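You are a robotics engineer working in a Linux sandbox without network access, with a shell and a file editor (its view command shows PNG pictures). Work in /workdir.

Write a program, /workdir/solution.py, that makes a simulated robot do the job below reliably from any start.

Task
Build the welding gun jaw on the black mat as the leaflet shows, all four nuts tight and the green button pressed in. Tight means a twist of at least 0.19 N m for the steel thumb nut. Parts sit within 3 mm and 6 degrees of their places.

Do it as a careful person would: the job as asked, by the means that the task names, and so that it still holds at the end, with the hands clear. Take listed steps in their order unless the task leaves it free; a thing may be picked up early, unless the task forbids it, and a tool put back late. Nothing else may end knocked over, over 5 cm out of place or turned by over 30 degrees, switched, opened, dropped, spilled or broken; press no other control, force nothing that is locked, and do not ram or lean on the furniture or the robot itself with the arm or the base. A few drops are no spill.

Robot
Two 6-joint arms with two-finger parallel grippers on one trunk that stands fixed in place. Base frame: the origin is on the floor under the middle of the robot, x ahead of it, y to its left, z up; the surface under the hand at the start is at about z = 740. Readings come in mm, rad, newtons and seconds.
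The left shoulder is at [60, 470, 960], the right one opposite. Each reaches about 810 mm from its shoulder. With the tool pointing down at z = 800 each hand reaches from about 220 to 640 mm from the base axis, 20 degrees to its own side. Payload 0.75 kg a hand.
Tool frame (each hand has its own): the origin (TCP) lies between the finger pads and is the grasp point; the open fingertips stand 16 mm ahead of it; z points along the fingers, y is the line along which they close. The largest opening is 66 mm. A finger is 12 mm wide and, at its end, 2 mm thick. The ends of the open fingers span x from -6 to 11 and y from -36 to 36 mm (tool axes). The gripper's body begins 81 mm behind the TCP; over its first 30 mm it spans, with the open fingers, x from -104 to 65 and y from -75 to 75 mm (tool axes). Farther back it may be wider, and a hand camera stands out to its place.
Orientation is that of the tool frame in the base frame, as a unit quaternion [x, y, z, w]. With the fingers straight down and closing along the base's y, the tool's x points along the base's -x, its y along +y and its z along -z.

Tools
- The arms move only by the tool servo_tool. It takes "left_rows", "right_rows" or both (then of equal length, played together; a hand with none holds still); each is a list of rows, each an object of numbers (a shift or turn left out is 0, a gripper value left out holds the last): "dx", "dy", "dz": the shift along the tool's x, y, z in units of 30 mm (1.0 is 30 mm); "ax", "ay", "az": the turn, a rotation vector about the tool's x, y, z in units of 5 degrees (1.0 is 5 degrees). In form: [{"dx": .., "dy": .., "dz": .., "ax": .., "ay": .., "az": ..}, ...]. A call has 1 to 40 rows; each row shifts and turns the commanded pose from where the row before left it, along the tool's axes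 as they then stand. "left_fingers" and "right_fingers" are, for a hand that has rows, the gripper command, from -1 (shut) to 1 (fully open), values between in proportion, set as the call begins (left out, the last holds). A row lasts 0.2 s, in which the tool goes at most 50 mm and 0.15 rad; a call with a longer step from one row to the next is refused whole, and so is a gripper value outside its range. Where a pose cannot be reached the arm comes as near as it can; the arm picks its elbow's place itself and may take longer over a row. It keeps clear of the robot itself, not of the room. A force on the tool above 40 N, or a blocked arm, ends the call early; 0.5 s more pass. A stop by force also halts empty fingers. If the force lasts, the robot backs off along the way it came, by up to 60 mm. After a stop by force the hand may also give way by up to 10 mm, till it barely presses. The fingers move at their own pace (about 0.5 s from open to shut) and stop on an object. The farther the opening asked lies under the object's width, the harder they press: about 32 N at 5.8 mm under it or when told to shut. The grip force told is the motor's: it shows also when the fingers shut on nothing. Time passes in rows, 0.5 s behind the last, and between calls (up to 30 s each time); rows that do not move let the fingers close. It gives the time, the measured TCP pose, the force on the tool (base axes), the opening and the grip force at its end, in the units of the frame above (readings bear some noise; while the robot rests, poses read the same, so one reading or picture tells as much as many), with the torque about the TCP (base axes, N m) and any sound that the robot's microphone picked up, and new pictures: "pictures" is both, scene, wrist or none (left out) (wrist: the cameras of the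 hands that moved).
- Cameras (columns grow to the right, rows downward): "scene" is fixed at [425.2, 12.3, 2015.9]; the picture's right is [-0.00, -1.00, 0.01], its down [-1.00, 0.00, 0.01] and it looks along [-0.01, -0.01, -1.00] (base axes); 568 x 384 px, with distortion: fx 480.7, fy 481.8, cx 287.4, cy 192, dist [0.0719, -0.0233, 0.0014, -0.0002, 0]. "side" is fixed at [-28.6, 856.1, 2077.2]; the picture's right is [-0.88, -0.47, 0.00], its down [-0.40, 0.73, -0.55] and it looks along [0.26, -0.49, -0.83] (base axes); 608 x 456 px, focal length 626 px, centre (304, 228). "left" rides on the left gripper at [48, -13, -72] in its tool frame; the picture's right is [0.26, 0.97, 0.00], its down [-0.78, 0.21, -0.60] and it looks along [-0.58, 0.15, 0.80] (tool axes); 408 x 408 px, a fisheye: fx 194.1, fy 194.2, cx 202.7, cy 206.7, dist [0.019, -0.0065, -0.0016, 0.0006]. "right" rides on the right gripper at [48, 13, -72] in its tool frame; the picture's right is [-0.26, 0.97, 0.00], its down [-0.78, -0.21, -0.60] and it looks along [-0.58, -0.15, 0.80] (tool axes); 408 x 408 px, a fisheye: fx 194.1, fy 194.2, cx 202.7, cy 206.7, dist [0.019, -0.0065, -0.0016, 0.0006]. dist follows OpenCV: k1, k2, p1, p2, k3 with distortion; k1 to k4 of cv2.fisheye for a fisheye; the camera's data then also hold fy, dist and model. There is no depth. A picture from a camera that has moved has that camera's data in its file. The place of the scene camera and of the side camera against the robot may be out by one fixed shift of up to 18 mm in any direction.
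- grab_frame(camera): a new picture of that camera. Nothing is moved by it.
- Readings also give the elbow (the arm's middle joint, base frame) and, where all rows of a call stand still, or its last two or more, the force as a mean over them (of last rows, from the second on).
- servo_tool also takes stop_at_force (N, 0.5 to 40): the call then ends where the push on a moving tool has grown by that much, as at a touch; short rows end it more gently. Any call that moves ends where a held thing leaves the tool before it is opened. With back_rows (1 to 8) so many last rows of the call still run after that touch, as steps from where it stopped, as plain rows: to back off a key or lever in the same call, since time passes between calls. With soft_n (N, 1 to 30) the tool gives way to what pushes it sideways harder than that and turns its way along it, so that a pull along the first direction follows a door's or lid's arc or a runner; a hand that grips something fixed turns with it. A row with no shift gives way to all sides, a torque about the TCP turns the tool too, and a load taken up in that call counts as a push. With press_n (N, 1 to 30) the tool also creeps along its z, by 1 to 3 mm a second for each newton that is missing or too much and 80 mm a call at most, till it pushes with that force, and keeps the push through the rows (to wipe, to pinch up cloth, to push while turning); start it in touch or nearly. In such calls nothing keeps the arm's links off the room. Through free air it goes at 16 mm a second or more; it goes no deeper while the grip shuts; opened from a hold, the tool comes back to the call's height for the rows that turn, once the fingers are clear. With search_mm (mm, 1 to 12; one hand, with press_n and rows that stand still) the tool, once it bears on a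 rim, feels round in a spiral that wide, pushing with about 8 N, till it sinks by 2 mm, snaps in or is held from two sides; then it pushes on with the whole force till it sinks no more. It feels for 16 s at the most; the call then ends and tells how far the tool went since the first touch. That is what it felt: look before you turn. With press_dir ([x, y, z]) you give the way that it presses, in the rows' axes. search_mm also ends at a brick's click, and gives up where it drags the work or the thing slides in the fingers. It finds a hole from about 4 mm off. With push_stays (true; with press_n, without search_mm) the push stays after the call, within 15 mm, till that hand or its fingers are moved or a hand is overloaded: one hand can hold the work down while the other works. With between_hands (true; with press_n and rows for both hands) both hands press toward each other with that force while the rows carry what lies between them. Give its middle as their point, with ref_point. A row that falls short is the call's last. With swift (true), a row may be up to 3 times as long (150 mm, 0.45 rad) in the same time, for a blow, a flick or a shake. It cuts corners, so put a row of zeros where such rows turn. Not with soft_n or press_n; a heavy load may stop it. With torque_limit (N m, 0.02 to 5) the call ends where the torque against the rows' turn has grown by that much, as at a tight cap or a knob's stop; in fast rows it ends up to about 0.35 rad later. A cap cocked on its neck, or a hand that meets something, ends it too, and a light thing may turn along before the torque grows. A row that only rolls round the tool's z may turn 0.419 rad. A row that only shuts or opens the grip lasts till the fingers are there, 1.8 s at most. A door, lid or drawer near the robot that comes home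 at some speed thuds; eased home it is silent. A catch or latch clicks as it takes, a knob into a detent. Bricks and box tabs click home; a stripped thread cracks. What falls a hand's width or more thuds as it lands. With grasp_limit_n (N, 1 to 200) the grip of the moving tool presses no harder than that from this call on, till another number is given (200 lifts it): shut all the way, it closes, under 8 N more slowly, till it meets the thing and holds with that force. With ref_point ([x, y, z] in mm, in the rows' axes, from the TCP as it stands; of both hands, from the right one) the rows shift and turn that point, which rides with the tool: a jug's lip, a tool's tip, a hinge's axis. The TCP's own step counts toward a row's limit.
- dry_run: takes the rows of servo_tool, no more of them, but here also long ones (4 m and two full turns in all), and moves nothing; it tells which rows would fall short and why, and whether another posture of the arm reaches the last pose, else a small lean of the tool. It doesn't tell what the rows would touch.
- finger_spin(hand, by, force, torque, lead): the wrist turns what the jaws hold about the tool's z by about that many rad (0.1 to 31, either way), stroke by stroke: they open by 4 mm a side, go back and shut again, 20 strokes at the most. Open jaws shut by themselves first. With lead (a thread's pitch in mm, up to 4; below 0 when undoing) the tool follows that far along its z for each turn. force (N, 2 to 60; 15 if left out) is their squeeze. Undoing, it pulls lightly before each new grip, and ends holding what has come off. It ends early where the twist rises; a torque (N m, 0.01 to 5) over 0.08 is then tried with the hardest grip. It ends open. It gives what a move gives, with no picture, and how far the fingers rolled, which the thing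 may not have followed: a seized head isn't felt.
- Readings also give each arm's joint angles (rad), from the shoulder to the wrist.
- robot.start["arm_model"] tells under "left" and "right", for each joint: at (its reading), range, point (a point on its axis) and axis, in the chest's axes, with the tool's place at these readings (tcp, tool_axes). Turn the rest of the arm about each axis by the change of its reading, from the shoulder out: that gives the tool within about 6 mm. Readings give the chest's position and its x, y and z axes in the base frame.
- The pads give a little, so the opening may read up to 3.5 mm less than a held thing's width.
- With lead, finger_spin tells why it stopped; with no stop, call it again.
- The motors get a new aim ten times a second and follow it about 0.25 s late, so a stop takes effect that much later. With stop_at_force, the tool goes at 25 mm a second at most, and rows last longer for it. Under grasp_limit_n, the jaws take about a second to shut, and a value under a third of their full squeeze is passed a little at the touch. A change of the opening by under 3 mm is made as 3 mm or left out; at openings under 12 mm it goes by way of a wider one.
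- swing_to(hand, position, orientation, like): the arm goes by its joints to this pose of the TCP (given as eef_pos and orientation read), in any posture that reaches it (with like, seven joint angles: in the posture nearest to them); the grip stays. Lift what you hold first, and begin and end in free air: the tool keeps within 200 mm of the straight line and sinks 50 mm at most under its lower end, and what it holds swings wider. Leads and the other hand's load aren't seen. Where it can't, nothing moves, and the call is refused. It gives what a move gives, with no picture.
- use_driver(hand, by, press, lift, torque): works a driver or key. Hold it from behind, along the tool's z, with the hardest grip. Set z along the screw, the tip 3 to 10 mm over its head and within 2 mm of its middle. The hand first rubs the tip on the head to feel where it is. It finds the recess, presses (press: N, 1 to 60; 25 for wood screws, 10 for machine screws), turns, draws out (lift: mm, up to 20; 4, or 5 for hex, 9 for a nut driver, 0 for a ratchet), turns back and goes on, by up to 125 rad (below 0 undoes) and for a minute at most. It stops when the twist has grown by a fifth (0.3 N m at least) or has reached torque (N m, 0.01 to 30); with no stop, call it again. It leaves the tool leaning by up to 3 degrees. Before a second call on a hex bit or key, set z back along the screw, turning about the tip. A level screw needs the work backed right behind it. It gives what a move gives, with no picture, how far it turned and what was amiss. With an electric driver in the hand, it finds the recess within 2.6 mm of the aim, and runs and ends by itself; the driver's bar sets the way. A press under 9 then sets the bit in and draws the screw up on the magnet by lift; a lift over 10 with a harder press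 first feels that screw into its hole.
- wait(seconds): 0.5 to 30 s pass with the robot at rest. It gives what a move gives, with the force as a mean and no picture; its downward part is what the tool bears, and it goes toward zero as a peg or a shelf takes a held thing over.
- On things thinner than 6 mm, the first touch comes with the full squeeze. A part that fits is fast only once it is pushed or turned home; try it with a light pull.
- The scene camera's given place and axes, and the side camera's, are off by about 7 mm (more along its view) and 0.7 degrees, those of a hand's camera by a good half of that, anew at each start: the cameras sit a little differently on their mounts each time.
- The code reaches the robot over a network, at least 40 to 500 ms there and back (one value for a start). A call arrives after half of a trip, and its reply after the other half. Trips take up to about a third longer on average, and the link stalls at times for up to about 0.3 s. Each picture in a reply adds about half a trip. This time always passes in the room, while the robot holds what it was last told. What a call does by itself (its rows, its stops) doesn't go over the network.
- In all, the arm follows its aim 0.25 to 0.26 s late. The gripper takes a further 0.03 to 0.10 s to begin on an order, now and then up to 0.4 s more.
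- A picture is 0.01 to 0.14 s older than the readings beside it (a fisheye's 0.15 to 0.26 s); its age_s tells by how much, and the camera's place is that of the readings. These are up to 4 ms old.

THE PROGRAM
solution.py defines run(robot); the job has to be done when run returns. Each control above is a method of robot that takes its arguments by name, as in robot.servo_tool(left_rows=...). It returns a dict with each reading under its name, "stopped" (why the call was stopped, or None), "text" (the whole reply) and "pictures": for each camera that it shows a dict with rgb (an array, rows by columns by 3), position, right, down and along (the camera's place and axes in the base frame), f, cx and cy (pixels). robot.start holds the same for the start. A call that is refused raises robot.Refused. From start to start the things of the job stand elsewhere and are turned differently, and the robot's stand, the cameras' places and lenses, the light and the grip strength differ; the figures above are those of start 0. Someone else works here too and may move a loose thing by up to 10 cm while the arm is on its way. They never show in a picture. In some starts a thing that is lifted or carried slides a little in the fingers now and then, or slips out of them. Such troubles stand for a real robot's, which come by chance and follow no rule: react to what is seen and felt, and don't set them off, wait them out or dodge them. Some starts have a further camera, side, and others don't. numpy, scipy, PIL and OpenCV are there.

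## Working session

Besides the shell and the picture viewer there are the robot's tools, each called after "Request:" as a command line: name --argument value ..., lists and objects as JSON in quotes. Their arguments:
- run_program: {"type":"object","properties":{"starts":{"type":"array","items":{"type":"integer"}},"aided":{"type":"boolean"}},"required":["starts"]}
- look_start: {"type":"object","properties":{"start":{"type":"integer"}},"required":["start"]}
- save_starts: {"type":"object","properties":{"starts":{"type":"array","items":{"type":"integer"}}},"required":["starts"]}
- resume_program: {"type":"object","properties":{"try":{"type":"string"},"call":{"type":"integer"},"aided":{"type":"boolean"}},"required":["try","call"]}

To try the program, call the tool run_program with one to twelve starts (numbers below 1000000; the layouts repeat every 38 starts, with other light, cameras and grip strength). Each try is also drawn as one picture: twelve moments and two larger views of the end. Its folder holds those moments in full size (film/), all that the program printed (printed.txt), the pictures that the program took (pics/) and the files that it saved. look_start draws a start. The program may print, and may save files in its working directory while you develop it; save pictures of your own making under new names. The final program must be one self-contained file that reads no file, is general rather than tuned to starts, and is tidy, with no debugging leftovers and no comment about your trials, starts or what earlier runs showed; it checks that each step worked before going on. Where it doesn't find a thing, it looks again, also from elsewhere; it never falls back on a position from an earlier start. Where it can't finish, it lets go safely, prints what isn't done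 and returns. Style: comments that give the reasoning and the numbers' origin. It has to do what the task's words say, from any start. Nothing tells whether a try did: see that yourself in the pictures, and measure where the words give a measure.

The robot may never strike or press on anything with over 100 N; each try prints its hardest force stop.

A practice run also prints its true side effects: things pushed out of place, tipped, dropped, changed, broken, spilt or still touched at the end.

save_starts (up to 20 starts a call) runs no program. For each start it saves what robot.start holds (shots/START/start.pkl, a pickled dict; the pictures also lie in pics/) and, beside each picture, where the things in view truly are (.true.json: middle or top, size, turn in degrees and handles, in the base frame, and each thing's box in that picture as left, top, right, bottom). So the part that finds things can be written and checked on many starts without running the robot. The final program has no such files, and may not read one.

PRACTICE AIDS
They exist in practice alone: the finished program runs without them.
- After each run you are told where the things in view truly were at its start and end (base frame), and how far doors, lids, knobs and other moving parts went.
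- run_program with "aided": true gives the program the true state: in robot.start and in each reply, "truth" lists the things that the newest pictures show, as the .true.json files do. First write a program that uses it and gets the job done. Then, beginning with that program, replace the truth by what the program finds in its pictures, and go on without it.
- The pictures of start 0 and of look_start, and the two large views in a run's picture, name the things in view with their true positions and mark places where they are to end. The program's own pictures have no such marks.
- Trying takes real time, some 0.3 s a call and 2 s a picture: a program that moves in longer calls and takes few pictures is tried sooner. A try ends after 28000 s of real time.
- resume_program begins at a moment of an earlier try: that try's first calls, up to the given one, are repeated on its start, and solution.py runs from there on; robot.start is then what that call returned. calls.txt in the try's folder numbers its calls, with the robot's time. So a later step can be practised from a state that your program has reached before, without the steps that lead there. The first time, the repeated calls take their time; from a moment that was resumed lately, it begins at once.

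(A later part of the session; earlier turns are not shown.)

```bash
cd /workdir; cat src/f_eyes.py src/h_planner.py
```

```text
# ----------------------------------------------------------------------------------------------
# Following known things in the hand cameras' pictures
# ----------------------------------------------------------------------------------------------
RESTING = spread((0, 0, 0.3), (0.15, 0.15, 0))  # what is open about the height and lean of a thing on a level top
FINGER_KINDS = {side: Kind("finger", shape.pieces) for side, shape in FINGERS.items()}


class Scene(Belief):
    def __init__(self):
        super().__init__()
        self.things, self.views = [], []

    def put(self, kind, T, covariance, parent=None):
        self.things.append(Thing(self, kind, T, covariance, parent))
        return self.things[-1]

    def forget(self, thing):
        self.things.remove(thing)
        self.remove(thing)

    def all(self, *kinds):
        return [thing for thing in self.things if thing.kind in kinds]

    def one(self, kind):
        return next(iter(self.all(kind)), None)

    def take(self, arm, picture):
        """Makes a view of a picture from this arm's camera at its present pose."""
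        view = View(picture)
        view.arm, view.q, view.width, view.frame = arm, arm.q, arm.width, self.snapshot(arm.camera)
        self.screen(view)
        self.views.append(view)
        return view

    def screen(self, view):
        back = inverse(view.arm.camera.local)
        view.screens = [(shape, back @ T, 0.8) for shape, T in view.arm.pieces(view.width)[:3]]

    def drop_views(self):
        """Pictures hold only until something is moved."""
        while self.views:
            self.remove(self.views.pop().frame)

    def sightings(self, view, things, farthest=430, least=6):
        """(view, thing, lines) for those of things that show enough in a view."""
        things = [t for t in things if norm(t.middle - view.eye) < farthest + t.shape.radius]
        tables = [view.lines_of(t.shape, t.T) for t in things]
        tables = [some(lines, norm(lines["points"] - view.eye) < farthest) for lines in tables]
        if not tables:
            return []
        others = [(t.shape, t.T) for t in self.things if t.kind is not MAT]
        seen = view.sees(np.vstack([lines["points"] for lines in tables]), others)
        parts = np.split(seen, np.cumsum([len(lines["points"]) for lines in tables])[:-1])
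        return [(view, t, some(lines, ok)) for t, lines, ok in zip(things, tables, parts) if ok.sum() >= least]

    def fit(self, views, things, width=1.0, **limits):
        """The best match of things to views, or None if none of them shows."""
        sightings = [s for view in views for s in self.sightings(view, [t for t in things if t not in view.used], **limits)]
        if not sightings:
            return None
        match = Match(self, sightings)
        match.search(width)
        return match.refine()

    def calibrate(self, views):
        """Finds a camera's true place on its hand from the fingers' outlines in its pictures."""
        arm = views[0].arm
        for attempt in range(3):
            fingers, sightings = [], []
            for view in views:
                view.screens = []
                pair = [Thing(self, FINGER_KINDS[s], inverse(arm.camera.local) @ pose((0, s * view.width / 2, 0)), np.zeros((6, 6)), view.frame)
                        for s in (1, -1)]
                for finger in pair:
                    # The finger is exactly known on the tool, so against the camera it has the mount's error.
                    against = arm.tool.slopes_against(arm.camera)
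                    lever = arm.tool.T[:3, :3] @ (arm.camera.local @ finger.local)[:3, 3]
                    self.replace(finger, both(arm.camera.T[:3, :3].T) @ carry(lever) @ against)
                    lines = view.lines_of(finger.shape, finger.T)
                    axes = (view.T @ inverse(arm.camera.local))[:3, :3]
                    outward, height = lines["outward"] @ axes, apply(inverse(finger.T), lines["points"])[:, 2]
                    # Only the blade's and the knuckle's outlines stand against the bench.
                    clear = lines["outline"] & ((lines["piece"] == 0) & (height > -30) | (lines["piece"] == 1) & (outward[:, [0, 2]] > 0).all(1))
                    clear[clear] = view.sees(lines["points"][clear], [(f.shape, f.T) for f in pair])
                    sightings.append((view, finger, some(lines, clear)))
                fingers += pair
            match = Match(self, sightings)
            match.search(1.0 + 0.2 * attempt)
            good = match.refine((2.5, 2, 1.5, 1, 0.8, 0.6)).share() > 0.62
            if good:
                match.keep()
                arm.camera.prior = self.P[arm.camera.slot, arm.camera.slot].copy()
            for finger in fingers:
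                self.remove(finger)
            for view in views:
                self.screen(view)
                view.used -= set(fingers)
            if good:
                return match.share()
        return 0

    def steady(self, view, leave_out=()):
        """Corrects a view's pose (and with it the arm's) by the things that are known for sure."""
        things = [t for t in self.things if t.sure and t not in leave_out]
        for width in (1.0, 1.6):
            match = self.fit([view], things, width)
            if match is None:
                return False
            # A thing that has been moved, or is mostly hidden by something unknown, has to stay out of it.
            agreeing = [s for s in match.sightings if match.share(s[1]) > 0.35]
            if match.share() > 0.4 and agreeing:
                if len(agreeing) < len(match.sightings):
                    steps = [step for step, s in zip(match.steps.reshape(-1, 6), match.sightings) if match.share(s[1]) > 0.35]
                    match = Match(self, agreeing)
                    match.steps = np.concatenate(steps)
                    match.lay()
                    match.refine((0.8, 0.6))
                match.keep()
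                return match
        return False


# ----------------------------------------------------------------------------------------------
# Planning: where the gripper has room, how to hold a part, and how to get it from here to there
# ----------------------------------------------------------------------------------------------
def draw_heights(heights, corner, shape, T):
    """Raises a map of 1 mm cells to the upper side of a shape."""
    for piece in shape.pieces:
        if piece.planes is not None:
            cloud = apply(T, np.vstack([piece.skin[:, :3], piece.creases[:, :3], getattr(piece, "corners", piece.skin[:, :3])]))
            low, high = (np.clip(np.rint(end[:2] - corner).astype(int) + pad, 0, heights.shape) for end, pad in ((cloud.min(0), -5), (cloud.max(0), 6)))
            x, y = np.ogrid[low[0]:high[0], low[1]:high[1]]
            top, bottom = np.inf, -np.inf
            for plane in piece.planes:
                n = T[:3, :3] @ plane[:3]
                level = (plane[3] + n @ T[:3, 3] - n[0] * (x + corner[0]) - n[1] * (y + corner[1])) / (n[2] if abs(n[2]) > 1e-4 else 1e-4)
                top, bottom = (np.minimum(top, level), bottom) if n[2] > -1e-4 else (top, np.maximum(bottom, level))
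            cells = heights[low[0]:high[0], low[1]:high[1]]
            np.maximum(cells, np.where(top > bottom, top, 0), out=cells)


class Ground:
    """The height of everything on the bench. Hands come and go straight up and down, so this is all that they can meet."""
    CORNER, SIZE = np.array([100.0, -750]), (850, 1550)

    def __init__(self, things):
        self.heights = np.full(self.SIZE, TABLE, np.float32)
        for shape, T in [(PLATFORM, pose((10, 0, 10)))] + [(thing.shape, thing.T) for thing in things]:
            draw_heights(self.heights, self.CORNER, shape, T)
        self.grown = {0: self.heights}

    @classmethod
    def cells(cls, points):
        return np.clip(np.rint(points[:, :2] - cls.CORNER).astype(np.int32), 0, np.int32(cls.SIZE) - 1)

    def under(self, points, margin):
        """The greatest height within margin (mm) of each point."""
        if margin not in self.grown:
            self.grown[margin] = cv2.dilate(self.heights, cv2.getStructuringElement(cv2.MORPH_ELLIPSE if margin < 9 else cv2.MORPH_RECT, (2 * margin + 1,) * 2))
        return self.grown[margin][tuple(self.cells(points).T)]

    def wants(self, arm, T, openings):
        """The gripper's points at T, and how much higher each would have to be to clear the ground."""
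        blade = FINGERS[1].cloud[FINGERS[1].cloud[:, 2] > -25]
        blades = apply(T, np.vstack([(blade + Y * opening / 2) * (1, side, 1) for opening in openings for side in (1, -1)]))
        rest = np.vstack([apply(U, shape.cloud) for shape, U in arm.pieces(max(openings))])
        rest = apply(T, rest[rest[:, 2] <= -25])
        # The blades are placed by sight to a millimetre or two; the rest of the gripper is known less well.
        return np.vstack([blades, rest]), np.r_[self.under(blades, 2) + 0.8 - blades[:, 2], self.under(rest, 7) + 5 - rest[:, 2]]

    def rise(self, arm, T):
        """How much higher than T the hand, with what it holds, has to be to travel safely."""
        points = [apply(U, shape.cloud[::3]) for shape, U in arm.pieces(OPEN) + arm.pieces(OPEN / 3)[:2]]
        points += [apply(arm.held.local, arm.held.shape.cloud[::2])] if arm.held else []
        points = apply(T, np.vstack(points))
        return (self.under(points, 13) + 18 - points[:, 2]).max()

    def route(self, arm, T):
        """Joint readings that take the hand up, across by its joints, and down to T."""
        lifts = np.array([max(self.rise(arm, U), 0) for U in (arm.T, T)])
        for _ in range(12):
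            ends = [arm.within_reach(shifted(U, Z * lift)) for U, lift in zip((arm.T, T), lifts)]
            first, last = (arm.tool.readings_for(end) for end in ends)
            shares = np.linspace(0, 1, int((abs(last - first) * (2, 2, 2, 1, 1, 1)).max() / 0.125) + 2)
            across = first + shares[:, None] * (last - first)
            wanted = max(self.rise(arm, arm.tool.truly(q)) for q in across)
            if wanted < 3:
                down = [arm.tool.readings_for(arm.within_reach(shifted(T, Z * lift))) for lift in np.linspace(lifts[1], 0, int(lifts[1] / 25) + 2)]
                return arm.line(ends[0], step=25) + list(across[1:]) + down[1:]
            heights = np.array([end[2, 3] for end in ends])
            lifts += np.maximum(heights.min() + min(wanted, 40) + 3 - heights, 0)
        raise Trouble("no way is clear for the hand")


def grips_of(kind):
    """Every way to hold a kind of thing: the tool's pose in the thing's frame, the width, and a cost."""
    pinches = kind.grips
    if kind.profile:
        z0, z1, width = max(kind.profile, key=lambda step: step[2])
        pinches = [((0, 0, z), width) for z in ((z1 - 8, (z0 + z1) / 2) if z1 - z0 > 15 else ((z0 + z1) / 2,))]
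    found = []
    for rank, (point, width) in enumerate(pinches):
        for lean in np.arange(-180, 180, 7.5) if kind.profile else np.arange(-52.5, 53, 7.5):
            for turn in (0,) if kind.profile else (0, np.pi):
                for depth in (9, 6.5, 4, 2):  # how far the fingertips reach past the point
                    T = pose(point, rot(Y * lean * DEG) @ DOWN @ rot(Z * turn)) @ pose((-PAD_X, 0, depth - TIP_Z))
                    hand = np.vstack([FINGERS[s].cloud[::2] + s * Y * (width / 2 + 2) for s in (1, -1)])
                    if kind.profile or not kind.shape.sunk(apply(T, hand), -1.2).any():
                        found.append((T, width, 0.06 * rank + 0.25 * (1 - depth / 9) ** 2))
    return dict(zip(("T", "width", "cost"), map(np.array, zip(*found))))


def look_alikes(kind, T):
    """The poses in which a thing takes up the same room as at T, including any flipped over."""
    if not kind.profile:
        return np.array([T, T @ flat_pose(0, 0, 0, np.pi)] if kind.two_faced else [T])
    axis = T[:3, 2]
    if abs(axis[2]) < 0.95:  # a lying part is taken with the fingers level
        side = unit(np.cross(Z, axis))
        T, turns = pose(T[:3, 3], np.c_[np.cross(side, axis), side, axis]), (0, 180)
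    else:
        turns = range(0, 360, 15)
    flips = [np.eye(4), pose(Z * kind.height, rot(Y * np.pi))][:1 + kind.two_faced]
    return np.array([T @ flip @ flat_pose(0, 0, 0, turn * DEG) for flip in flips for turn in turns])


class Stop:
    """One pose of a part on its way, with the cost of each grip there.

    lift: how far the part has to move straight up or down here. drop: how far above it may be let go.
    fussy: the cost of leaning the tool by 45 degrees.
    """

    def __init__(self, kind, T, lift=30, drop=0, fussy=0.25, cost=0.0):
        self.T, self.poses, self.lift, self.drop, self.fussy, self.cost = T, look_alikes(kind, T), lift, drop, fussy, cost

    def rate(self, arms, grips):
        """Costs by arm, grip and look-alike, from the joints' ranges and the bare bench alone."""
        self.arms, self.grips, self.checked = arms, grips, {}
        self.tools = self.poses @ grips["T"][:, None]
        lifted = self.tools + np.outer(np.r_[Z * self.lift, 0], (0, 0, 0, 1))
        lean = np.arccos(np.clip(-self.tools[..., 2, 2], -1, 1))
        costs = []
        for arm in arms:
            slack = np.minimum(arm.tool.slack(self.tools), arm.tool.slack(lifted))
            cost = self.cost + self.fussy * (lean / (45 * DEG)) ** 2 + 0.3 * np.exp(-np.maximum(slack, 0) / (7 * DEG))
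            cost += 0.02 * abs(arm.tool.solve(self.tools)[..., 5])
            costs.append(np.where((slack > 1.5 * DEG) & (lean < 58 * DEG), cost, np.inf))
        self.costs = np.array(costs)
        self.best = self.costs.min(-1)

    def check(self, a, g, judge):
        """Finds the best look-alike for which arm a with grip g truly has room."""
        if (a, g) in self.checked:
            return False
        best = (np.inf, None)
        for k in np.argsort(self.costs[a, g]):
            if self.costs[a, g, k] >= best[0]:
                break
            extra, choice = judge(self.arms[a], self.tools[g, k], self.grips["width"][g], self.drop)
            if self.costs[a, g, k] + extra < best[0]:
                best = (self.costs[a, g, k] + extra, dict(choice, tool=self.tools[g, k], part=self.poses[k]))
        self.best[a, g], self.checked[a, g] = best
        return True


class Planner:
    """Plans for one part in the scene as it now is."""
    GRIPS = {}

    def __init__(self, scene, arms, thing):
        self.scene, self.arms, self.thing, self.kind = scene, arms, thing, thing.kind
        others = [other for other in scene.things if other is not thing]
        self.loose = [other for other in others if other.kind in SMALL and not other.built]
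        self.ground, self.fixed = Ground(others), Ground([other for other in others if other not in self.loose])
        if self.kind not in self.GRIPS:
            self.GRIPS[self.kind] = grips_of(self.kind)

    def judge(self, arm, T, width, drop):
        """The cost of the gripper's surroundings at T, with the opening, the rise and the small parts to clear away first."""
        best = (np.inf, {})
        for cost, opening in ((0, min(width + 16, OPEN)), (0.15, width + 7)):
            if self.fixed.wants(arm, T, (width, opening))[1].max() <= drop:
                points, wanted = self.ground.wants(arm, T, (width, opening))
                hits = points[wanted > drop, :2]
                blockers = {min(self.loose, key=lambda other: norm(other.middle[:2] - hit) - other.shape.radius) for hit in hits[::1 + len(hits) // 8]}
                rise = float(np.clip(wanted.max(), 0, drop))
                cost += 1.5 * len(blockers) + 0.01 * rise
                if cost < best[0]:
                    best = (cost, dict(opening=opening, rise=rise, blockers=blockers))
                if best[0] < 0.15:
                    break
        return best

    def riders(self, T):
        """The loose small parts that are on, in or under the way of this part at pose T."""
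        heights = np.zeros(Ground.SIZE, np.float32)
        draw_heights(heights, Ground.CORNER, self.kind.shape, T)
        cloud = apply(T, self.kind.shape.cloud)
        found = []
        for other in self.loose:
            covered = heights[tuple(Ground.cells(other.cloud).T)] > 0
            beneath = cloud[norm(cloud[:, :2] - other.middle[:2]) < other.shape.radius + 3, 2].min(initial=np.inf)
            if covered.mean() > 0.1 and other.cloud[:, 2].max() > beneath - 2:
                found.append(other)
        return found

    def spots(self, near, count=5):
        """Stops on bare wood, with room round them, in reach and not far from near."""
        free = np.zeros(Ground.SIZE, np.uint8)
        cv2.fillConvexPoly(free, np.rint(self.scene.bench[:, 1::-1] - Ground.CORNER[::-1]).astype(np.int32), 1)
        free &= self.ground.heights < TABLE + 0.5
        for place in self.scene.unknown:
            cv2.circle(free, tuple(map(int, place[1::-1] - Ground.CORNER[::-1])), 12, 0, -1)
        room = cv2.distanceTransform(free, cv2.DIST_L2, 5)
        cells = np.argwhere(room[::8, ::8] > 26) * 8
        places = cells + Ground.CORNER
        reach = np.array([norm(places - arm.tool.shoulder[:2]) for arm in self.arms])
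        awkward = np.maximum(reach - 540, 0) + 2 * np.maximum(330 - reach, 0)
        worth = np.minimum(room[tuple(cells.T)], max(90, self.kind.shape.radius + 20)) - 0.08 * norm(places - near[:2])
        stops = []
        for k in range(count):  # by turns for either arm and for a change of arms
            best = np.argmax(worth - (awkward.min(0), 0.6 * awkward.max(0))[k % 2])
            for R in self.kind.rests:
                upright = self.kind.profile and abs(R[2, 2]) > 0.99
                for yaw in (0,) if upright else np.arange(0, 180 if self.kind.two_faced else 360, 22.5) * DEG:
                    T = self.kind.resting(rot(Z * yaw) @ R, *places[best], TABLE)
                    if room[tuple(Ground.cells(apply(T, self.kind.shape.cloud)).T)].min() > 12:
                        stops.append(Stop(self.kind, T, cost=0.002 * (worth.max() - worth[best])))
            worth = worth - 200 * (norm(places - places[best]) < 70)
        return stops

    def plan(self, goals, between=(), grips=None, arms=None):
        """The first leg (arm, grip, start, end, cost of all legs) of the cheapest way to one of goals, or None.

        Only the stops on the way that looks cheapest are checked for room, until one holds.
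        """
        held, arms, grips = grips is not None, arms or self.arms, grips or self.GRIPS[self.kind]
        stops = [Stop(self.kind, self.thing.T)] + list(goals) + list(between)
        for stop in stops:
            stop.rate(arms, grips)
        if held:
            stops[0].best[:], stops[0].checked[0, 0] = 0, {}
        while True:
            table = np.array([stop.best.ravel() for stop in stops])
            spent, ways = np.r_[0, np.full(len(stops) - 1, np.inf)], [[] for _ in stops]
            for _ in range(4):
                sources = (spent[:, None] + table).argmin(0)
                totals = (spent[:, None] + table).min(0) + np.tile(grips["cost"], len(arms)) + 1 + table
                better = [(k, totals[k].argmin()) for k in range(1, len(stops)) if totals[k].min() < spent[k] - 1e-9]
                for k, total, way in [(k, totals[k, c], ways[sources[c]] + [(sources[c], k, *divmod(c, len(grips["cost"])))]) for k, c in better]:
                    spent[k], ways[k] = total, way
            goal = 1 + spent[1:1 + len(goals)].argmin() if goals else 0
            if not ways[goal]:
                return None
            if not any(stops[k].check(a, g, self.judge) for *ends, a, g in ways[goal] for k in ends):
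                _, end, a, g = ways[goal][0]
                return {"arm": arms[a], "width": grips["width"][g], "seen at": stops[0].T, "start": stops[0].checked[a, g],
                        "stop": stops[end], "end": stops[end].checked[a, g], "cost": spent[goal]}
```

```bash
cd /workdir; cat src/i_hands.py src/j_build.py
```

```text
# ----------------------------------------------------------------------------------------------
# Looking, travelling, picking up and putting down
# ----------------------------------------------------------------------------------------------
class Lost(Trouble):
    """A part is not where it was believed to be."""

    def __init__(self, thing):
        super().__init__(f"the {thing.kind.name} is not where it was")
        self.kind, self.place = thing.kind, thing.middle


def leaning(lean, towards, looks):
    """The tool pointing down with its camera looking along azimuth looks, then leaned towards an azimuth."""
    return rot(np.array([np.sin(towards), -np.cos(towards), 0]) * lean) @ rot(Z * looks) @ DOWN


def azimuth(v):
    return np.arctan2(v[1], v[0])


class Hands:
    def __init__(self, robot):
        self.scene = Finder()
        self.arms = [Arm(robot, self.scene, side) for side in ("left", "right")]
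        self.busy = None  # the arm that is over the bench; the other one is parked

    def ground(self, arm):
        return Ground([thing for thing in self.scene.things if thing is not arm.held])

    def home(self, arm):
        return pose((330, 640 * arm.sign, 1000), DOWN)

    def park(self):
        if self.busy:
            arm, self.busy = self.busy, None
            arm.follow(self.ground(arm).route(arm, self.home(arm)), opening=OPEN)
            arm.swing(arm.q)

    def travel(self, arm, T, ground=None, **options):
        """Goes to T, or as near above it as is safe."""
        if self.busy is not arm:
            self.park()
        self.busy, ground = arm, ground or self.ground(arm)
        T = arm.within_reach(shifted(T, Z * max(ground.rise(arm, T), 0)))
        return arm.follow(ground.route(arm, T), 32 if arm.held else 45, **options)

    def look(self, arm, unsure=None):
        """Learns from the picture of the arm's last move, or from a new one."""
        if arm.side not in (arm.reply.get("pictures") or {}):
            arm.follow([], picture=True)
        view = self.scene.take(arm, arm.reply["pictures"].pop(arm.side))
        view.steadied = self.scene.steady(view, (arm.held, unsure))
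        if arm.held:
            self.track(arm.held, [view])
        return view

    def glance(self, arm, unsure=None):
        view = self.look(arm, unsure)
        self.scene.drop_views()
        return view

    def track(self, thing, views, least=0.45):
        """Fits one thing to pictures, allowing for more if it isn't where it should be. Gives the share of lines found."""
        for widen in (0, 1):
            if widen:
                thing.loosen(about_middle(thing.kind, thing.local, thing.wobble(2.5, 4)))
            match = self.scene.fit(views, [thing], least=3)
            if match is None:
                return 0
            if match.share() > 0.7 or widen and match.share() > least:
                match.keep()
                return match.share()
        return 0

    def viewpoint(self, arm, place, turn, back=45, height=60):
        """A pose from which the camera sees a place at a slant between the open fingers, turned so far from the arm's line."""
        towards = azimuth(arm.radial(place))
        lean = np.arcsin(np.clip((norm((place - arm.tool.shoulder)[:2]) - back - 550) / HAND, 0, 0.55))
        way = np.array([np.cos(towards + turn), np.sin(towards + turn), 0])
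        position = place + height * Z - back * way
        position[0] = max(position[0], 270)
        return pose(position, leaning(lean, towards, towards + turn))

    def nearest_arm(self, place):
        """The busy arm if it reaches well enough."""
        return min(self.arms, key=lambda arm: max(norm((place - arm.tool.shoulder)[:2]), 640) + 10 * (arm is not self.busy) + 0.01 * norm(place - arm.tool.shoulder))

    def examine(self, thing):
        """Looks at a loose thing from two sides, to be sure of what it is and how it lies."""
        scene, arm = self.scene, self.nearest_arm(thing.middle)
        thing.sure, ground = False, self.ground(arm)
        small = thing.kind in SMALL
        scene.drop_views()
        for turn in (35 * DEG, -35 * DEG)[::1 if arm.q[5] < 0 else -1]:
            self.travel(arm, self.viewpoint(arm, thing.middle, turn, 45, 60 if small else 100), ground, picture=True, opening=OPEN)
            self.look(arm)
        found = scene.confirm(thing) if small else self.track(thing, scene.views, 0.55)
        scene.drop_views()
        if not found:
            raise self.lose(thing)
        thing.sure = True

    def stations(self, arm, again=False):
        """Rows of views that cover the bench: some looking ahead, and one back towards the robot.

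        A second round stands between the places of the first and also looks farther out.
        """
        ys = np.array((620, 480, 340, 200, 60) if arm.sign > 0 else (-400, -240, -80)) - 70 * again
        rows = ((410, 0, 28), (520, 22, 28), (600, 35, 20), (350, 0, None)) if again else ((370, 0, 28), (540, 22, 28), (330, 0, None))
        for row, (x, lean, turn) in enumerate(rows):
            for i, y in enumerate(ys[::(-1) ** row]):
                towards = azimuth(arm.radial(np.array([x, y, 0])))
                looks = (-1) ** (i + again) * turn * DEG if turn else towards - arm.sign * (150 - 45 * (i % 2)) * DEG
                yield arm.within_reach(pose((x, y, 885), leaning(lean * DEG, towards, looks)))

    def search(self, kind, near=None):
        """Looks for a lacking part: round where it last was, then all over the bench, then closely at all that is unexplained."""
        scene, known = self.scene, len(self.scene.all(kind))
        rounds = [[(arm, T) for arm in self.arms for T in self.stations(arm, True)]]
        if near is not None:
            arm = self.nearest_arm(near)
            places = [near + rot(Z * azimuth(arm.radial(near))) @ (x, y, 0) for x, y in ((-70, -65), (-70, 65), (0, 0), (50, 65), (50, -65))]
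            rounds.insert(0, [(arm, self.viewpoint(arm, place, turn * DEG, 30, 125)) for place, turn in zip(places, (25, -25, 0, -35, 35))])
        for stations in rounds:
            scene.drop_views()
            ground = Ground(scene.things)
            for arm, T in stations:
                self.travel(arm, T, ground, picture=True, opening=OPEN)
                self.look(arm)
            relief = Relief(scene.views)
            scene.find_small(relief) if kind in SMALL else scene.find_large(kind, relief, scene.views)
            scene.drop_views()
            if len(scene.all(kind)) > known:
                return scene.all(kind)[-1]
        for place in scene.unknown[:12] if kind in SMALL else ():
            thing = scene.put(kind, kind.resting(np.eye(3), *place[:2], place[2] - 8), scene.LOOSE)
            try:
                self.examine(thing)
                return thing
            except Lost:
                continue
        raise Trouble(f"the {kind.name} was not found")

    def lose(self, thing):
        self.scene.drop_views()
        self.scene.forget(thing)
        return Lost(thing)

    def grasp(self, thing, leg):
        """Closes the fingers on a thing as a leg of a plan says."""
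        arm, start = leg["arm"], leg["start"]
        grip = inverse(leg["seen at"]) @ start["tool"]
        self.travel(arm, thing.T @ grip, picture=True, opening=start["opening"])
        if not self.track(thing, [self.look(arm, thing)], 0.5):
            raise self.lose(thing)
        self.scene.drop_views()
        if norm(thing.T[:3, 3] - leg["seen at"][:3, 3]) > 8:
            raise Trouble(f"the {thing.kind.name} has moved")
        arm.follow(arm.line(shifted(thing.T @ grip, 8 * Z), thing.T @ grip), 12, picture=True, free=False)
        self.glance(arm)
        miss = gap(arm.T, thing.T @ grip)[:3] @ arm.T[:3, :3]
        if (abs(miss) > (1.5, 2.5, 1.0)).any():
            arm.follow(arm.line(thing.T @ grip), 12, free=False)
        arm.servo([{}] * 3, opening=0)
        if not -3.5 < arm.width - leg["width"] < 2.5:
            arm.servo([{}] * 2, opening=start["opening"])
            raise Trouble(f"the fingers shut to {arm.width:.0f} mm on the {thing.kind.name}")
        self.take_hold(arm, thing)

    def take_hold(self, arm, thing):
        """The pads have centred the thing and squared it to themselves; the rest of its pose stays as seen."""
        arm.held, thing.sure = thing, False
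        thing.hang_on(arm.tool)
        thing.loosen(about_middle(thing.kind, thing.local, spread((0.5, 3, 0.5), (3, 1, 3))))
        R, point = thing.local[:3, :3], np.array([PAD_X, 0, TIP_Z - 5])
        if thing.kind.profile:
            centre = thing.local[:3, 3] + R[:, 2] * (R[:, 2] @ (point - thing.local[:3, 3]))
            square = [R[:, 2]]
        else:
            centre = min((apply(thing.local, pinch) for pinch, _ in thing.kind.grips), key=lambda pinch: norm(pinch - point))
            square = sorted(R.T, key=lambda axis: abs(axis[1]))[:2]
        J = np.zeros((1 + len(square), len(self.scene.P)))
        J[:, thing.slot] = [carry(centre - thing.local[:3, 3])[1]] + [np.r_[0, 0, 0, np.cross(axis, Y)] for axis in square]
        self.scene.observe(J, -np.r_[centre[1], np.array(square)[:, 1]], np.r_[0.3, [0.7 * DEG] * len(square)])

    def held_grip(self, arm):
        """The grip as it has turned out, in the form that the planner takes."""
        thing = arm.held
        if thing.kind.profile:
            side = thing.local[1, :3]
            thing.local = thing.local @ flat_pose(0, 0, 0, np.arctan2(-side[0], side[1]))
        return dict(T=inverse(thing.local)[None], width=np.array([arm.width + 1]), cost=np.zeros(1))

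    def let_go(self, arm, opening, parent=None):
        thing, arm.held = arm.held, None
        thing.hang_on(parent)
        arm.servo([{}] * 3, opening=opening)
        arm.droop[:] = 0
        return thing

    def put_down(self, arm, end):
        thing = arm.held
        target = lambda: end["part"] @ inverse(thing.local)
        self.travel(arm, target(), picture=True)
        self.glance(arm)
        arm.follow(arm.line(shifted(target(), 6 * Z), shifted(target(), -0.5 * Z)), 10, free=False)
        self.let_go(arm, end["opening"])
        thing.reset(end["part"], about_middle(thing.kind, end["part"], RESTING + spread((2, 2, 0.5), (0, 0, 3))))
        arm.follow(arm.line(shifted(arm.T, 25 * Z)), 15, free=False)


# ----------------------------------------------------------------------------------------------
# Building: the leaflet's steps, and fitting a held part over its studs
# ----------------------------------------------------------------------------------------------
class Seat:
    """A part's place in the base plate's frame. gates: the heights at which a close fit begins on the
    way down. drop: how far the part may slide by itself, if the gripper has no room."""

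    def __init__(self, kind, xy, z, gates, drop=0):
        self.kind, self.T, self.gates, self.drop = kind, flat_pose(*xy, z), gates, drop
        self.thing = None


def leaflet_steps():
    A, B, P, C = STUDS.values()
    between = (np.add(A, B) / 2)
    sleeves = 38.0  # the tops of the bush and the sleeves, 30 mm on the plate's 8
    return [Seat(BUSH, P, 8, [STUD_TOP], 25), Seat(SLEEVE, A, 8, [STUD_TOP], 25), Seat(SLEEVE, B, 8, [STUD_TOP], 25),
            Seat(WHITE_WASHER, P, 8, [sleeves], 12), Seat(STRIP, between, 8, [sleeves], 5),
            Seat(STRAIGHT, A, 14, [sleeves], 1), Seat(HOOKED, P, 14, [sleeves], 1),
            Seat(WHITE_WASHER, P, 32, [sleeves], 3), Seat(STRIP, between, 32, [sleeves], 3),
            Seat(CYLINDER, C, 8, [STUD_TOP], 1), Seat(SPACER, C, 20, [STUD_TOP], 25), Seat(PIN, LEVER_HOLE, 14, [28, 20], 2),
            Seat(TOP, A, 38, [STUD_TOP], 1), Seat(BROWN_WASHER, A, 46, [STUD_TOP], 8), Seat(BROWN_WASHER, B, 46, [STUD_TOP], 8),
            Seat(NUT, A, 51, [STUD_TOP]), Seat(NUT, B, 51, [STUD_TOP]), Seat(NUT, P, 46, [STUD_TOP]), Seat(NUT, C, 46, [STUD_TOP]),
            Seat(BUTTON, BUTTON_HOLE, 39, [46])]


class Builder(Hands):
    JOSTLED = spread((0.8, 0.8, 0), (0, 0, 0.4))  # the base plate lies loose, and any touch may shift it

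    def __init__(self, robot):
        super().__init__(robot)
        self.seats = leaflet_steps()

    @property
    def base(self):
        return self.scene.one(BASE)

    def survey(self):
        scene = self.scene
        for arm in self.arms:
            arm.swing(arm.tool.solve(self.home(arm)))
        for arm in self.arms:
            for T in self.stations(arm):
                q = arm.tool.readings_for(T)
                arm.follow(np.linspace(arm.q, q, int(abs(q - arm.q).max() / 0.12) + 2)[1:], picture=True, opening=OPEN)
                scene.take(arm, arm.reply["pictures"].pop(arm.side))
            arm.swing(arm.tool.solve(self.home(arm)))
            views = [view for view in scene.views if view.arm is arm]
            arm.wood = wood_colour(views)
            scene.calibrate(views[:2])
        if not scene.find_furniture():
            raise Trouble("the base plate was not found")
        scene.find_small(Relief(scene.views))
        scene.drop_views()

    def seat_stop(self, seat):
        lift = (STUD_TOP if seat.kind not in (PIN, BUTTON) else seat.gates[0]) + 6 - seat.T[2, 3]
        return Stop(seat.kind, self.base.T @ seat.T, lift, seat.drop, 1.5)

    def carry(self, thing, seat=None):
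        """Takes a part one leg towards its seat, or (with no seat) out of the way; a part that hinders this goes first.

        Parts go by way of the bench where they have to be turned over or change hands.
        """
        self.examine(thing)
        planner = Planner(self.scene, self.arms, thing)
        goals = [self.seat_stop(seat)] if seat else planner.spots(thing.middle)
        riders = [] if thing.kind in SMALL else planner.riders(thing.T) + planner.riders(goals[0].T)
        if riders:
            return self.carry(riders[0])
        leg = planner.plan(goals)
        if seat and (not leg or leg["cost"] > 2.3):
            leg = planner.plan(goals, planner.spots((thing.middle + self.base.middle) / 2))
        if not leg:
            raise Trouble(f"there is no way to move the {thing.kind.name}")
        blockers = leg["start"]["blockers"] | leg["end"]["blockers"]
        if blockers and seat:
            return self.carry(min(blockers, key=lambda other: norm(other.middle - thing.middle)))
        arm, last = leg["arm"], seat and leg["stop"] is goals[0]
        self.grasp(thing, leg)
        arm.follow(arm.line(shifted(arm.T, 35 * Z)), 15, picture=True, free=False)
        self.glance(arm)
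        grip = self.held_grip(arm)
        onward = planner.plan([self.seat_stop(seat) if last else leg["stop"]], (), grip, [arm])
        if onward and last:
            return self.fit(arm, seat, onward["end"])
        onward = onward or planner.plan(planner.spots(thing.middle), (), grip, [arm])
        self.put_down(arm, onward["end"])

    def fill(self, seat):
        """Works at one step of the leaflet until it is done."""
        last_seen = {}
        for _ in range(12):
            try:
                spare = [thing for thing in self.scene.all(seat.kind) if not thing.built]
                nearest = min(spare, key=lambda thing: norm(thing.middle - self.base.middle), default=None)
                if last_seen:
                    self.search(*last_seen.popitem())
                else:
                    self.carry(nearest or self.search(seat.kind), seat)
            except Lost as lost:
                last_seen[lost.kind] = lost.place
            if seat.thing:
                return

    def touch_look(self, arm):
        self.base.loosen(self.JOSTLED)
        arm.held.loosen(about_middle(arm.held.kind, arm.held.local, arm.held.wobble(0.3, 0.7)))
        return self.glance(arm)

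    def fit(self, arm, seat, end):
        thing = arm.held
        place = inverse(self.base.T) @ end["part"]
        target = lambda height, aside=(0, 0): self.base.T @ shifted(place, np.r_[aside, height - seat.T[2, 3]]) @ inverse(thing.local)
        miss = lambda: gap(place, inverse(self.base.T) @ thing.T)
        self.travel(arm, target(seat.gates[0] + 4), picture=True)
        self.glance(arm)
        if seat.gates[0] < STUD_TOP and seat.kind not in (PIN, BUTTON):
            arm.follow(arm.line(target(STUD_TOP + 4)), 12, picture=True)
            self.glance(arm)
        for gate in seat.gates:
            self.enter(arm, target, miss, gate, seat)
        arm.follow(arm.line(target(seat.T[2, 3] + (end["rise"] or -1)), step=5), 6, free=False)
        self.let_go(arm, end["opening"], self.base)
        thing.reset(place, about_middle(thing.kind, place, thing.wobble((0.4, 0.4, 1.5), 1)), self.base)
        self.base.loosen(4 * self.JOSTLED)
        arm.follow(arm.line(shifted(arm.T, 25 * Z)), 15, picture=True, free=False)
        self.track(thing, [self.look(arm, thing)])
        self.scene.drop_views()
        seat.thing, thing.built, thing.sure = thing, True, True

    def enter(self, arm, target, miss, gate, seat):
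        """Gets a held part past the rim at a gate."""
        height = lambda: seat.T[2, 3] + miss()[2]
        for attempt in range(8):
            arm.follow(arm.line(target(gate + 9), target(gate + 3)), 8, picture=True, free=False)
            self.touch_look(arm)
            arm.follow(arm.line(target(gate - 5), step=2), 3, picture=True, free=False)
            self.touch_look(arm)
            if height() < gate - 2.2:
                return
            turns = np.arange(14) * np.pi / 4
            circle = np.minimum(1 + turns / 2, 3)[:, None] * np.c_[np.cos(turns), np.sin(turns)]
            arm.follow([arm.tool.readings_for(target(gate - 4, aside)) for aside in (*circle, (0, 0))], picture=True, free=False)
            self.touch_look(arm)
            if height() < gate - 2.2:
                return
        raise Trouble(f"the {seat.kind.name} does not go on")
```

```bash
cd /workdir; cat dv.py x4.py ck.py mk.py mo.py t25.py
```

```text
# dev harness: logs, overlays, checkpoints for resume
import pickle,time,os,re,sys,traceback,glob,copyreg
np.set_printoptions(precision=2,suppress=True,linewidth=170)
KINDS={k.name:k for k in list(globals().values()) if isinstance(k,Kind)}
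class Dev:
    calls=0;n=0;B=None;log=None;t=0
def say(*a):
    if Dev.log is None: Dev.log=open('log.txt','w')
    print(f'[{Dev.calls} {Dev.t:.0f}s]',*a,file=Dev.log,flush=True)
def extra(r): return ' | '.join(l for l in r['text'].split('\n') if not re.match(r'(left|right|chest|time)[_ :]',l))
def d6(v): return np.r_[v[:3],v[3:]/DEG]
class Counted:
    def __init__(s,r): s.r=r;s.start=r.start;s.Refused=r.Refused
    def __getattr__(s,n):
        def f(**k):
            if n!='dry_run': Dev.calls+=1
            r=getattr(s.r,n)(**k);Dev.t=r.get('time',Dev.t)
            if extra(r) or r.get('stopped'): say('   REPLY',n,r.get('stopped'),extra(r)[:400])
            return r
        return f
class PK(pickle.Pickler):
    def persistent_id(s,o):
        if isinstance(o,Kind) and o.name in KINDS: return('k',o.name)
        if isinstance(o,Shape):
            for k in KINDS.values():
                if k.shape is o: return('s',k.name)
        if isinstance(o,Counted): return('r',0)
        if isinstance(o,type) and globals().get(o.__name__) is o and o.__module__==Kind.__module__: return('c',o.__name__)
        if o is Tool.Errors: return('e',0)
class UP(pickle.Unpickler):
    def persistent_load(s,p):
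        return {'k':lambda:KINDS[p[1]],'s':lambda:KINDS[p[1]].shape,'r':lambda:s.robot,'c':lambda:globals()[p[1]],'e':lambda:Tool.Errors}[p[0]]()
def checkpoint(B,tag=''):
    for a in B.arms: a.reply={k:v for k,v in a.reply.items() if k!='pictures'}
    B.scene.answers=None
    PK(open(f'ck_{Dev.calls}_{Dev.t:.1f}.pkl','wb')).dump((B,Dev.calls,[[round(x,3) for x in B.last['%s_joint angles'%h]] for h in('left','right')] if hasattr(B,'last') else None));say('CHECKPOINT',tag)
def restore(robot):
    t=robot.start['time']
    if t<1: return None
    fs=sorted(glob.glob(f'/workdir/runs/*/ck_*_{t:.1f}.pkl'),key=os.path.getmtime)
    if not fs:
        fs=sorted(glob.glob(f'/workdir/runs/*/ck_*.pkl'),key=lambda f:abs(float(f[:-4].split('_')[-1])-t))[:6]
    best=None
    for f in fs:
        u=UP(open(f,'rb'));u.robot=robot;B,c,_=u.load();e=sum(abs(a.angles(robot.start)-a.q).sum() for a in B.arms)
        if best is None or e<=best[0]: best=(e,B,c,f)
    e,B,Dev.calls,f=best;say('restored',f,e)
    for a in B.arms: a.read(robot.start)
    return B
def overlay(S,v,tag=''):
    im=cv2.resize(v.rgb,None,fx=2,fy=2,interpolation=cv2.INTER_CUBIC)
    for _,t,L in S.sightings(v,S.things,least=1):
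        for p in v.pixels(L['points'])[::2]: cv2.circle(im,tuple(np.round(((p+.5)*2-.5)*4).astype(int)),3,(0,255,0) if t is v.arm.held else (255,0,255),-1,cv2.LINE_AA,2)
    cv2.imwrite(f'o{Dev.n:03d}.jpg',im[...,::-1],[cv2.IMWRITE_JPEG_QUALITY,80]);Dev.n+=1
def spy(cls,name,after=None,before=None):
    f=getattr(cls,name)
    def g(self,*a,**k):
        if before: before(self,*a,**k)
        t=time.process_time();r=f(self,*a,**k)
        if after: after(self,r,time.process_time()-t,*a,**k)
        return r
    setattr(cls,name,g)
def _look(s,v,dt,arm,unsure=None):
    m=v.steadied;say(f'   o{Dev.n} {arm.side[0]}',m and f'{m.share():.2f} s{m.surprise():.1f} n{len(m.sightings)}',f'F{arm.force} w{arm.width:.1f} z{arm.T[2,3]:.0f}',f'cpu{dt:.1f}');overlay(s.scene,v)
spy(Hands,'look',_look)
spy(Hands,'track',lambda s,r,dt,t,*a:(r<.7) and say(f'   track {t.kind.name} {r:.2f}'))
def _plan(s,r,dt,goals,between=(),grips=None,arms=None):
    if not r: return say(f'  plan NONE cpu{dt:.1f}')
    f=lambda e:f"tilt {np.arccos(-e['tool'][2,2])/DEG:.0f} q6 {r['arm'].tool.solve(e['tool'])[5]/DEG:.0f} open {e['opening']:.0f} rise {e['rise']:.1f} {[b.kind.name for b in e['blockers']] or ''}" if e else ''
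    say(f"  plan {r['arm'].side} cost {r['cost']:.2f} {f(r['start'])} -> {'GOAL' if r['stop'] in goals else 'spot'} {r['stop'].T[:3,3].round()} {f(r['end'])} cpu{dt:.1f}")
spy(Planner,'plan',_plan)
spy(Finder,'confirm',lambda s,r,dt,t:say('  confirm',r,t.middle.round(),[(k.name.split()[1],round(float(m)),round(float(sh),2),round(np.arccos(T[2,2])/DEG)) for m,sh,k,T in s.answers],f'cpu{dt:.1f}'))
spy(Hands,'take_hold',lambda s,r,dt,a,t:say(f'  hold w{a.width:.1f} mid',apply(t.local,t.shape.middle)))
def _follow(s,r,dt,path,*a,**k):
    if len(path): Dev.moves.append(dict(side=s.side,path=np.array(path),q=s.q,cmd=s.tool.solve(s.aim),lean=s.lean.copy(),f=s.force,free=k.get('free',True),held=s.held and s.held.kind.name,call=Dev.calls,learned=s.learned+s.droop))
Dev.moves=[]
spy(Arm,'follow',_follow)
spy(Builder,'fit',lambda s,r,dt,a,seat,end:seat.thing and say('  RESULT',seat.thing.local[:3,3]-seat.T[:3,3],'tilt',(np.arccos(min(1,abs(seat.thing.local[2,2])))/DEG).round(1),'base',s.base.T[:2,3],round(heading(s.base.T)/DEG,1)))
spy(Hands,'search',lambda s,r,dt,*a:say('  found',r.kind.name,r.middle.round()),lambda s,k,near=None:say('  SEARCH',k.name,near))
def start(robot):
    robot=Counted(robot);B=restore(robot)
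    if B is None:
        B=Builder(robot);B.survey();say([(t.kind.name.split()[-1],t.middle.round().tolist()) for t in B.scene.things],'LACK',[k.name for k in B.scene.lacking(MOVABLE)]);checkpoint(B,'survey')
    Dev.B=B;return B
def run(robot):
    try: main(robot)
    except Exception: say(traceback.format_exc());print(traceback.format_exc()[-200:]);Dev.B and checkpoint(Dev.B,'fail')
    pickle.dump(Dev.moves,open('moves.pkl','wb'))
_enter=Builder.enter
def enter(s,arm,target,miss,gate,seat):
    tl=s.touch_look
    def t2(a): v=tl(a);m=d6(miss());m[2]+=seat.T[2,3]-gate;say('     miss',m);return v
    s.touch_look=t2
    try: return _enter(s,arm,target,miss,gate,seat)
    finally: del s.touch_look
Builder.enter=enter
def main(robot):
    B=start(robot)
    for seat in B.seats[:15]:
        if seat.thing: continue
        say('SEAT',seat.kind.name)
        B.fill(seat);checkpoint(B,seat.kind.name)
"""from ck import * ; B=load('013_start20',call) : offline access to a checkpoint with the present sources"""
import glob,os
os.environ.setdefault('OPENBLAS_NUM_THREADS','1')
exec(compile(''.join(open(f).read() for f in sorted(glob.glob('/workdir/src/*.py')))+open('/workdir/dv.py').read(),'all','exec'))
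import sys as _s;Dev.log=_s.stdout
import vis
def load(run,call=None):
    fs=sorted(glob.glob(f'/workdir/runs/{run}*/ck_{call or "*"}_*.pkl'),key=lambda f:int(f.split('ck_')[1].split('_')[0]))
    u=UP(open(fs[-1],'rb'));u.robot=None;return u.load()[0]
"""python3 mk.py exp_file  -> solution.py = src/* + exp_file"""
import glob,sys
src=''.join(open(f).read() for f in sorted(glob.glob('/workdir/src/*.py')))
for f in sys.argv[1:]: src+='\n\n'+open(f).read()
open('/workdir/solution.py','w').write(src)
import sys,cv2,vis,glob
# mo.py run "3 4 5" [x0 x1 y0 y1] [cols]
run=glob.glob('runs/'+sys.argv[1]+'*')[0];c=list(map(int,sys.argv[3].split())) if len(sys.argv)>3 else [200,620,100,520]
ims=[]
for k in sys.argv[2].split():
    im=cv2.imread(f'{run}/o{int(k):03d}.jpg')[c[2]:c[3],c[0]:c[1],::-1].copy();cv2.putText(im,k,(4,16),0,.6,(255,255,0),2);ims.append(im)
vis.save('a',vis.mont(ims,int(sys.argv[4]) if len(sys.argv)>4 else 4))
from ck import *
B=load('014_start1');t=B.scene.one(HOOKED);print(t.T)
P=Planner(B.scene,B.arms,t);G=P.GRIPS[HOOKED];s=Stop(HOOKED,t.T);s.rate(B.arms,G)
print(len(G['T']),np.isfinite(s.costs).sum((1,2)))
g=B.seat_stop(B.seats[6]);g.rate(B.arms,G);print(np.isfinite(g.costs).sum((1,2)),np.isfinite(g.best+s.best).sum(1))
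for st in(s,g):
  for a in(0,1):
    best=[]
    for i,k in np.argwhere(np.isfinite(st.costs[a])):
        p,w=P.fixed.wants(B.arms[a],st.tools[i,k],(32,39));best.append((w.max(),np.arccos(-st.tools[i,k,2,2])/DEG,*p[w.argmax()]))
    print(np.array(sorted(best)[:3]))
print(P.plan([g]) is None)
```

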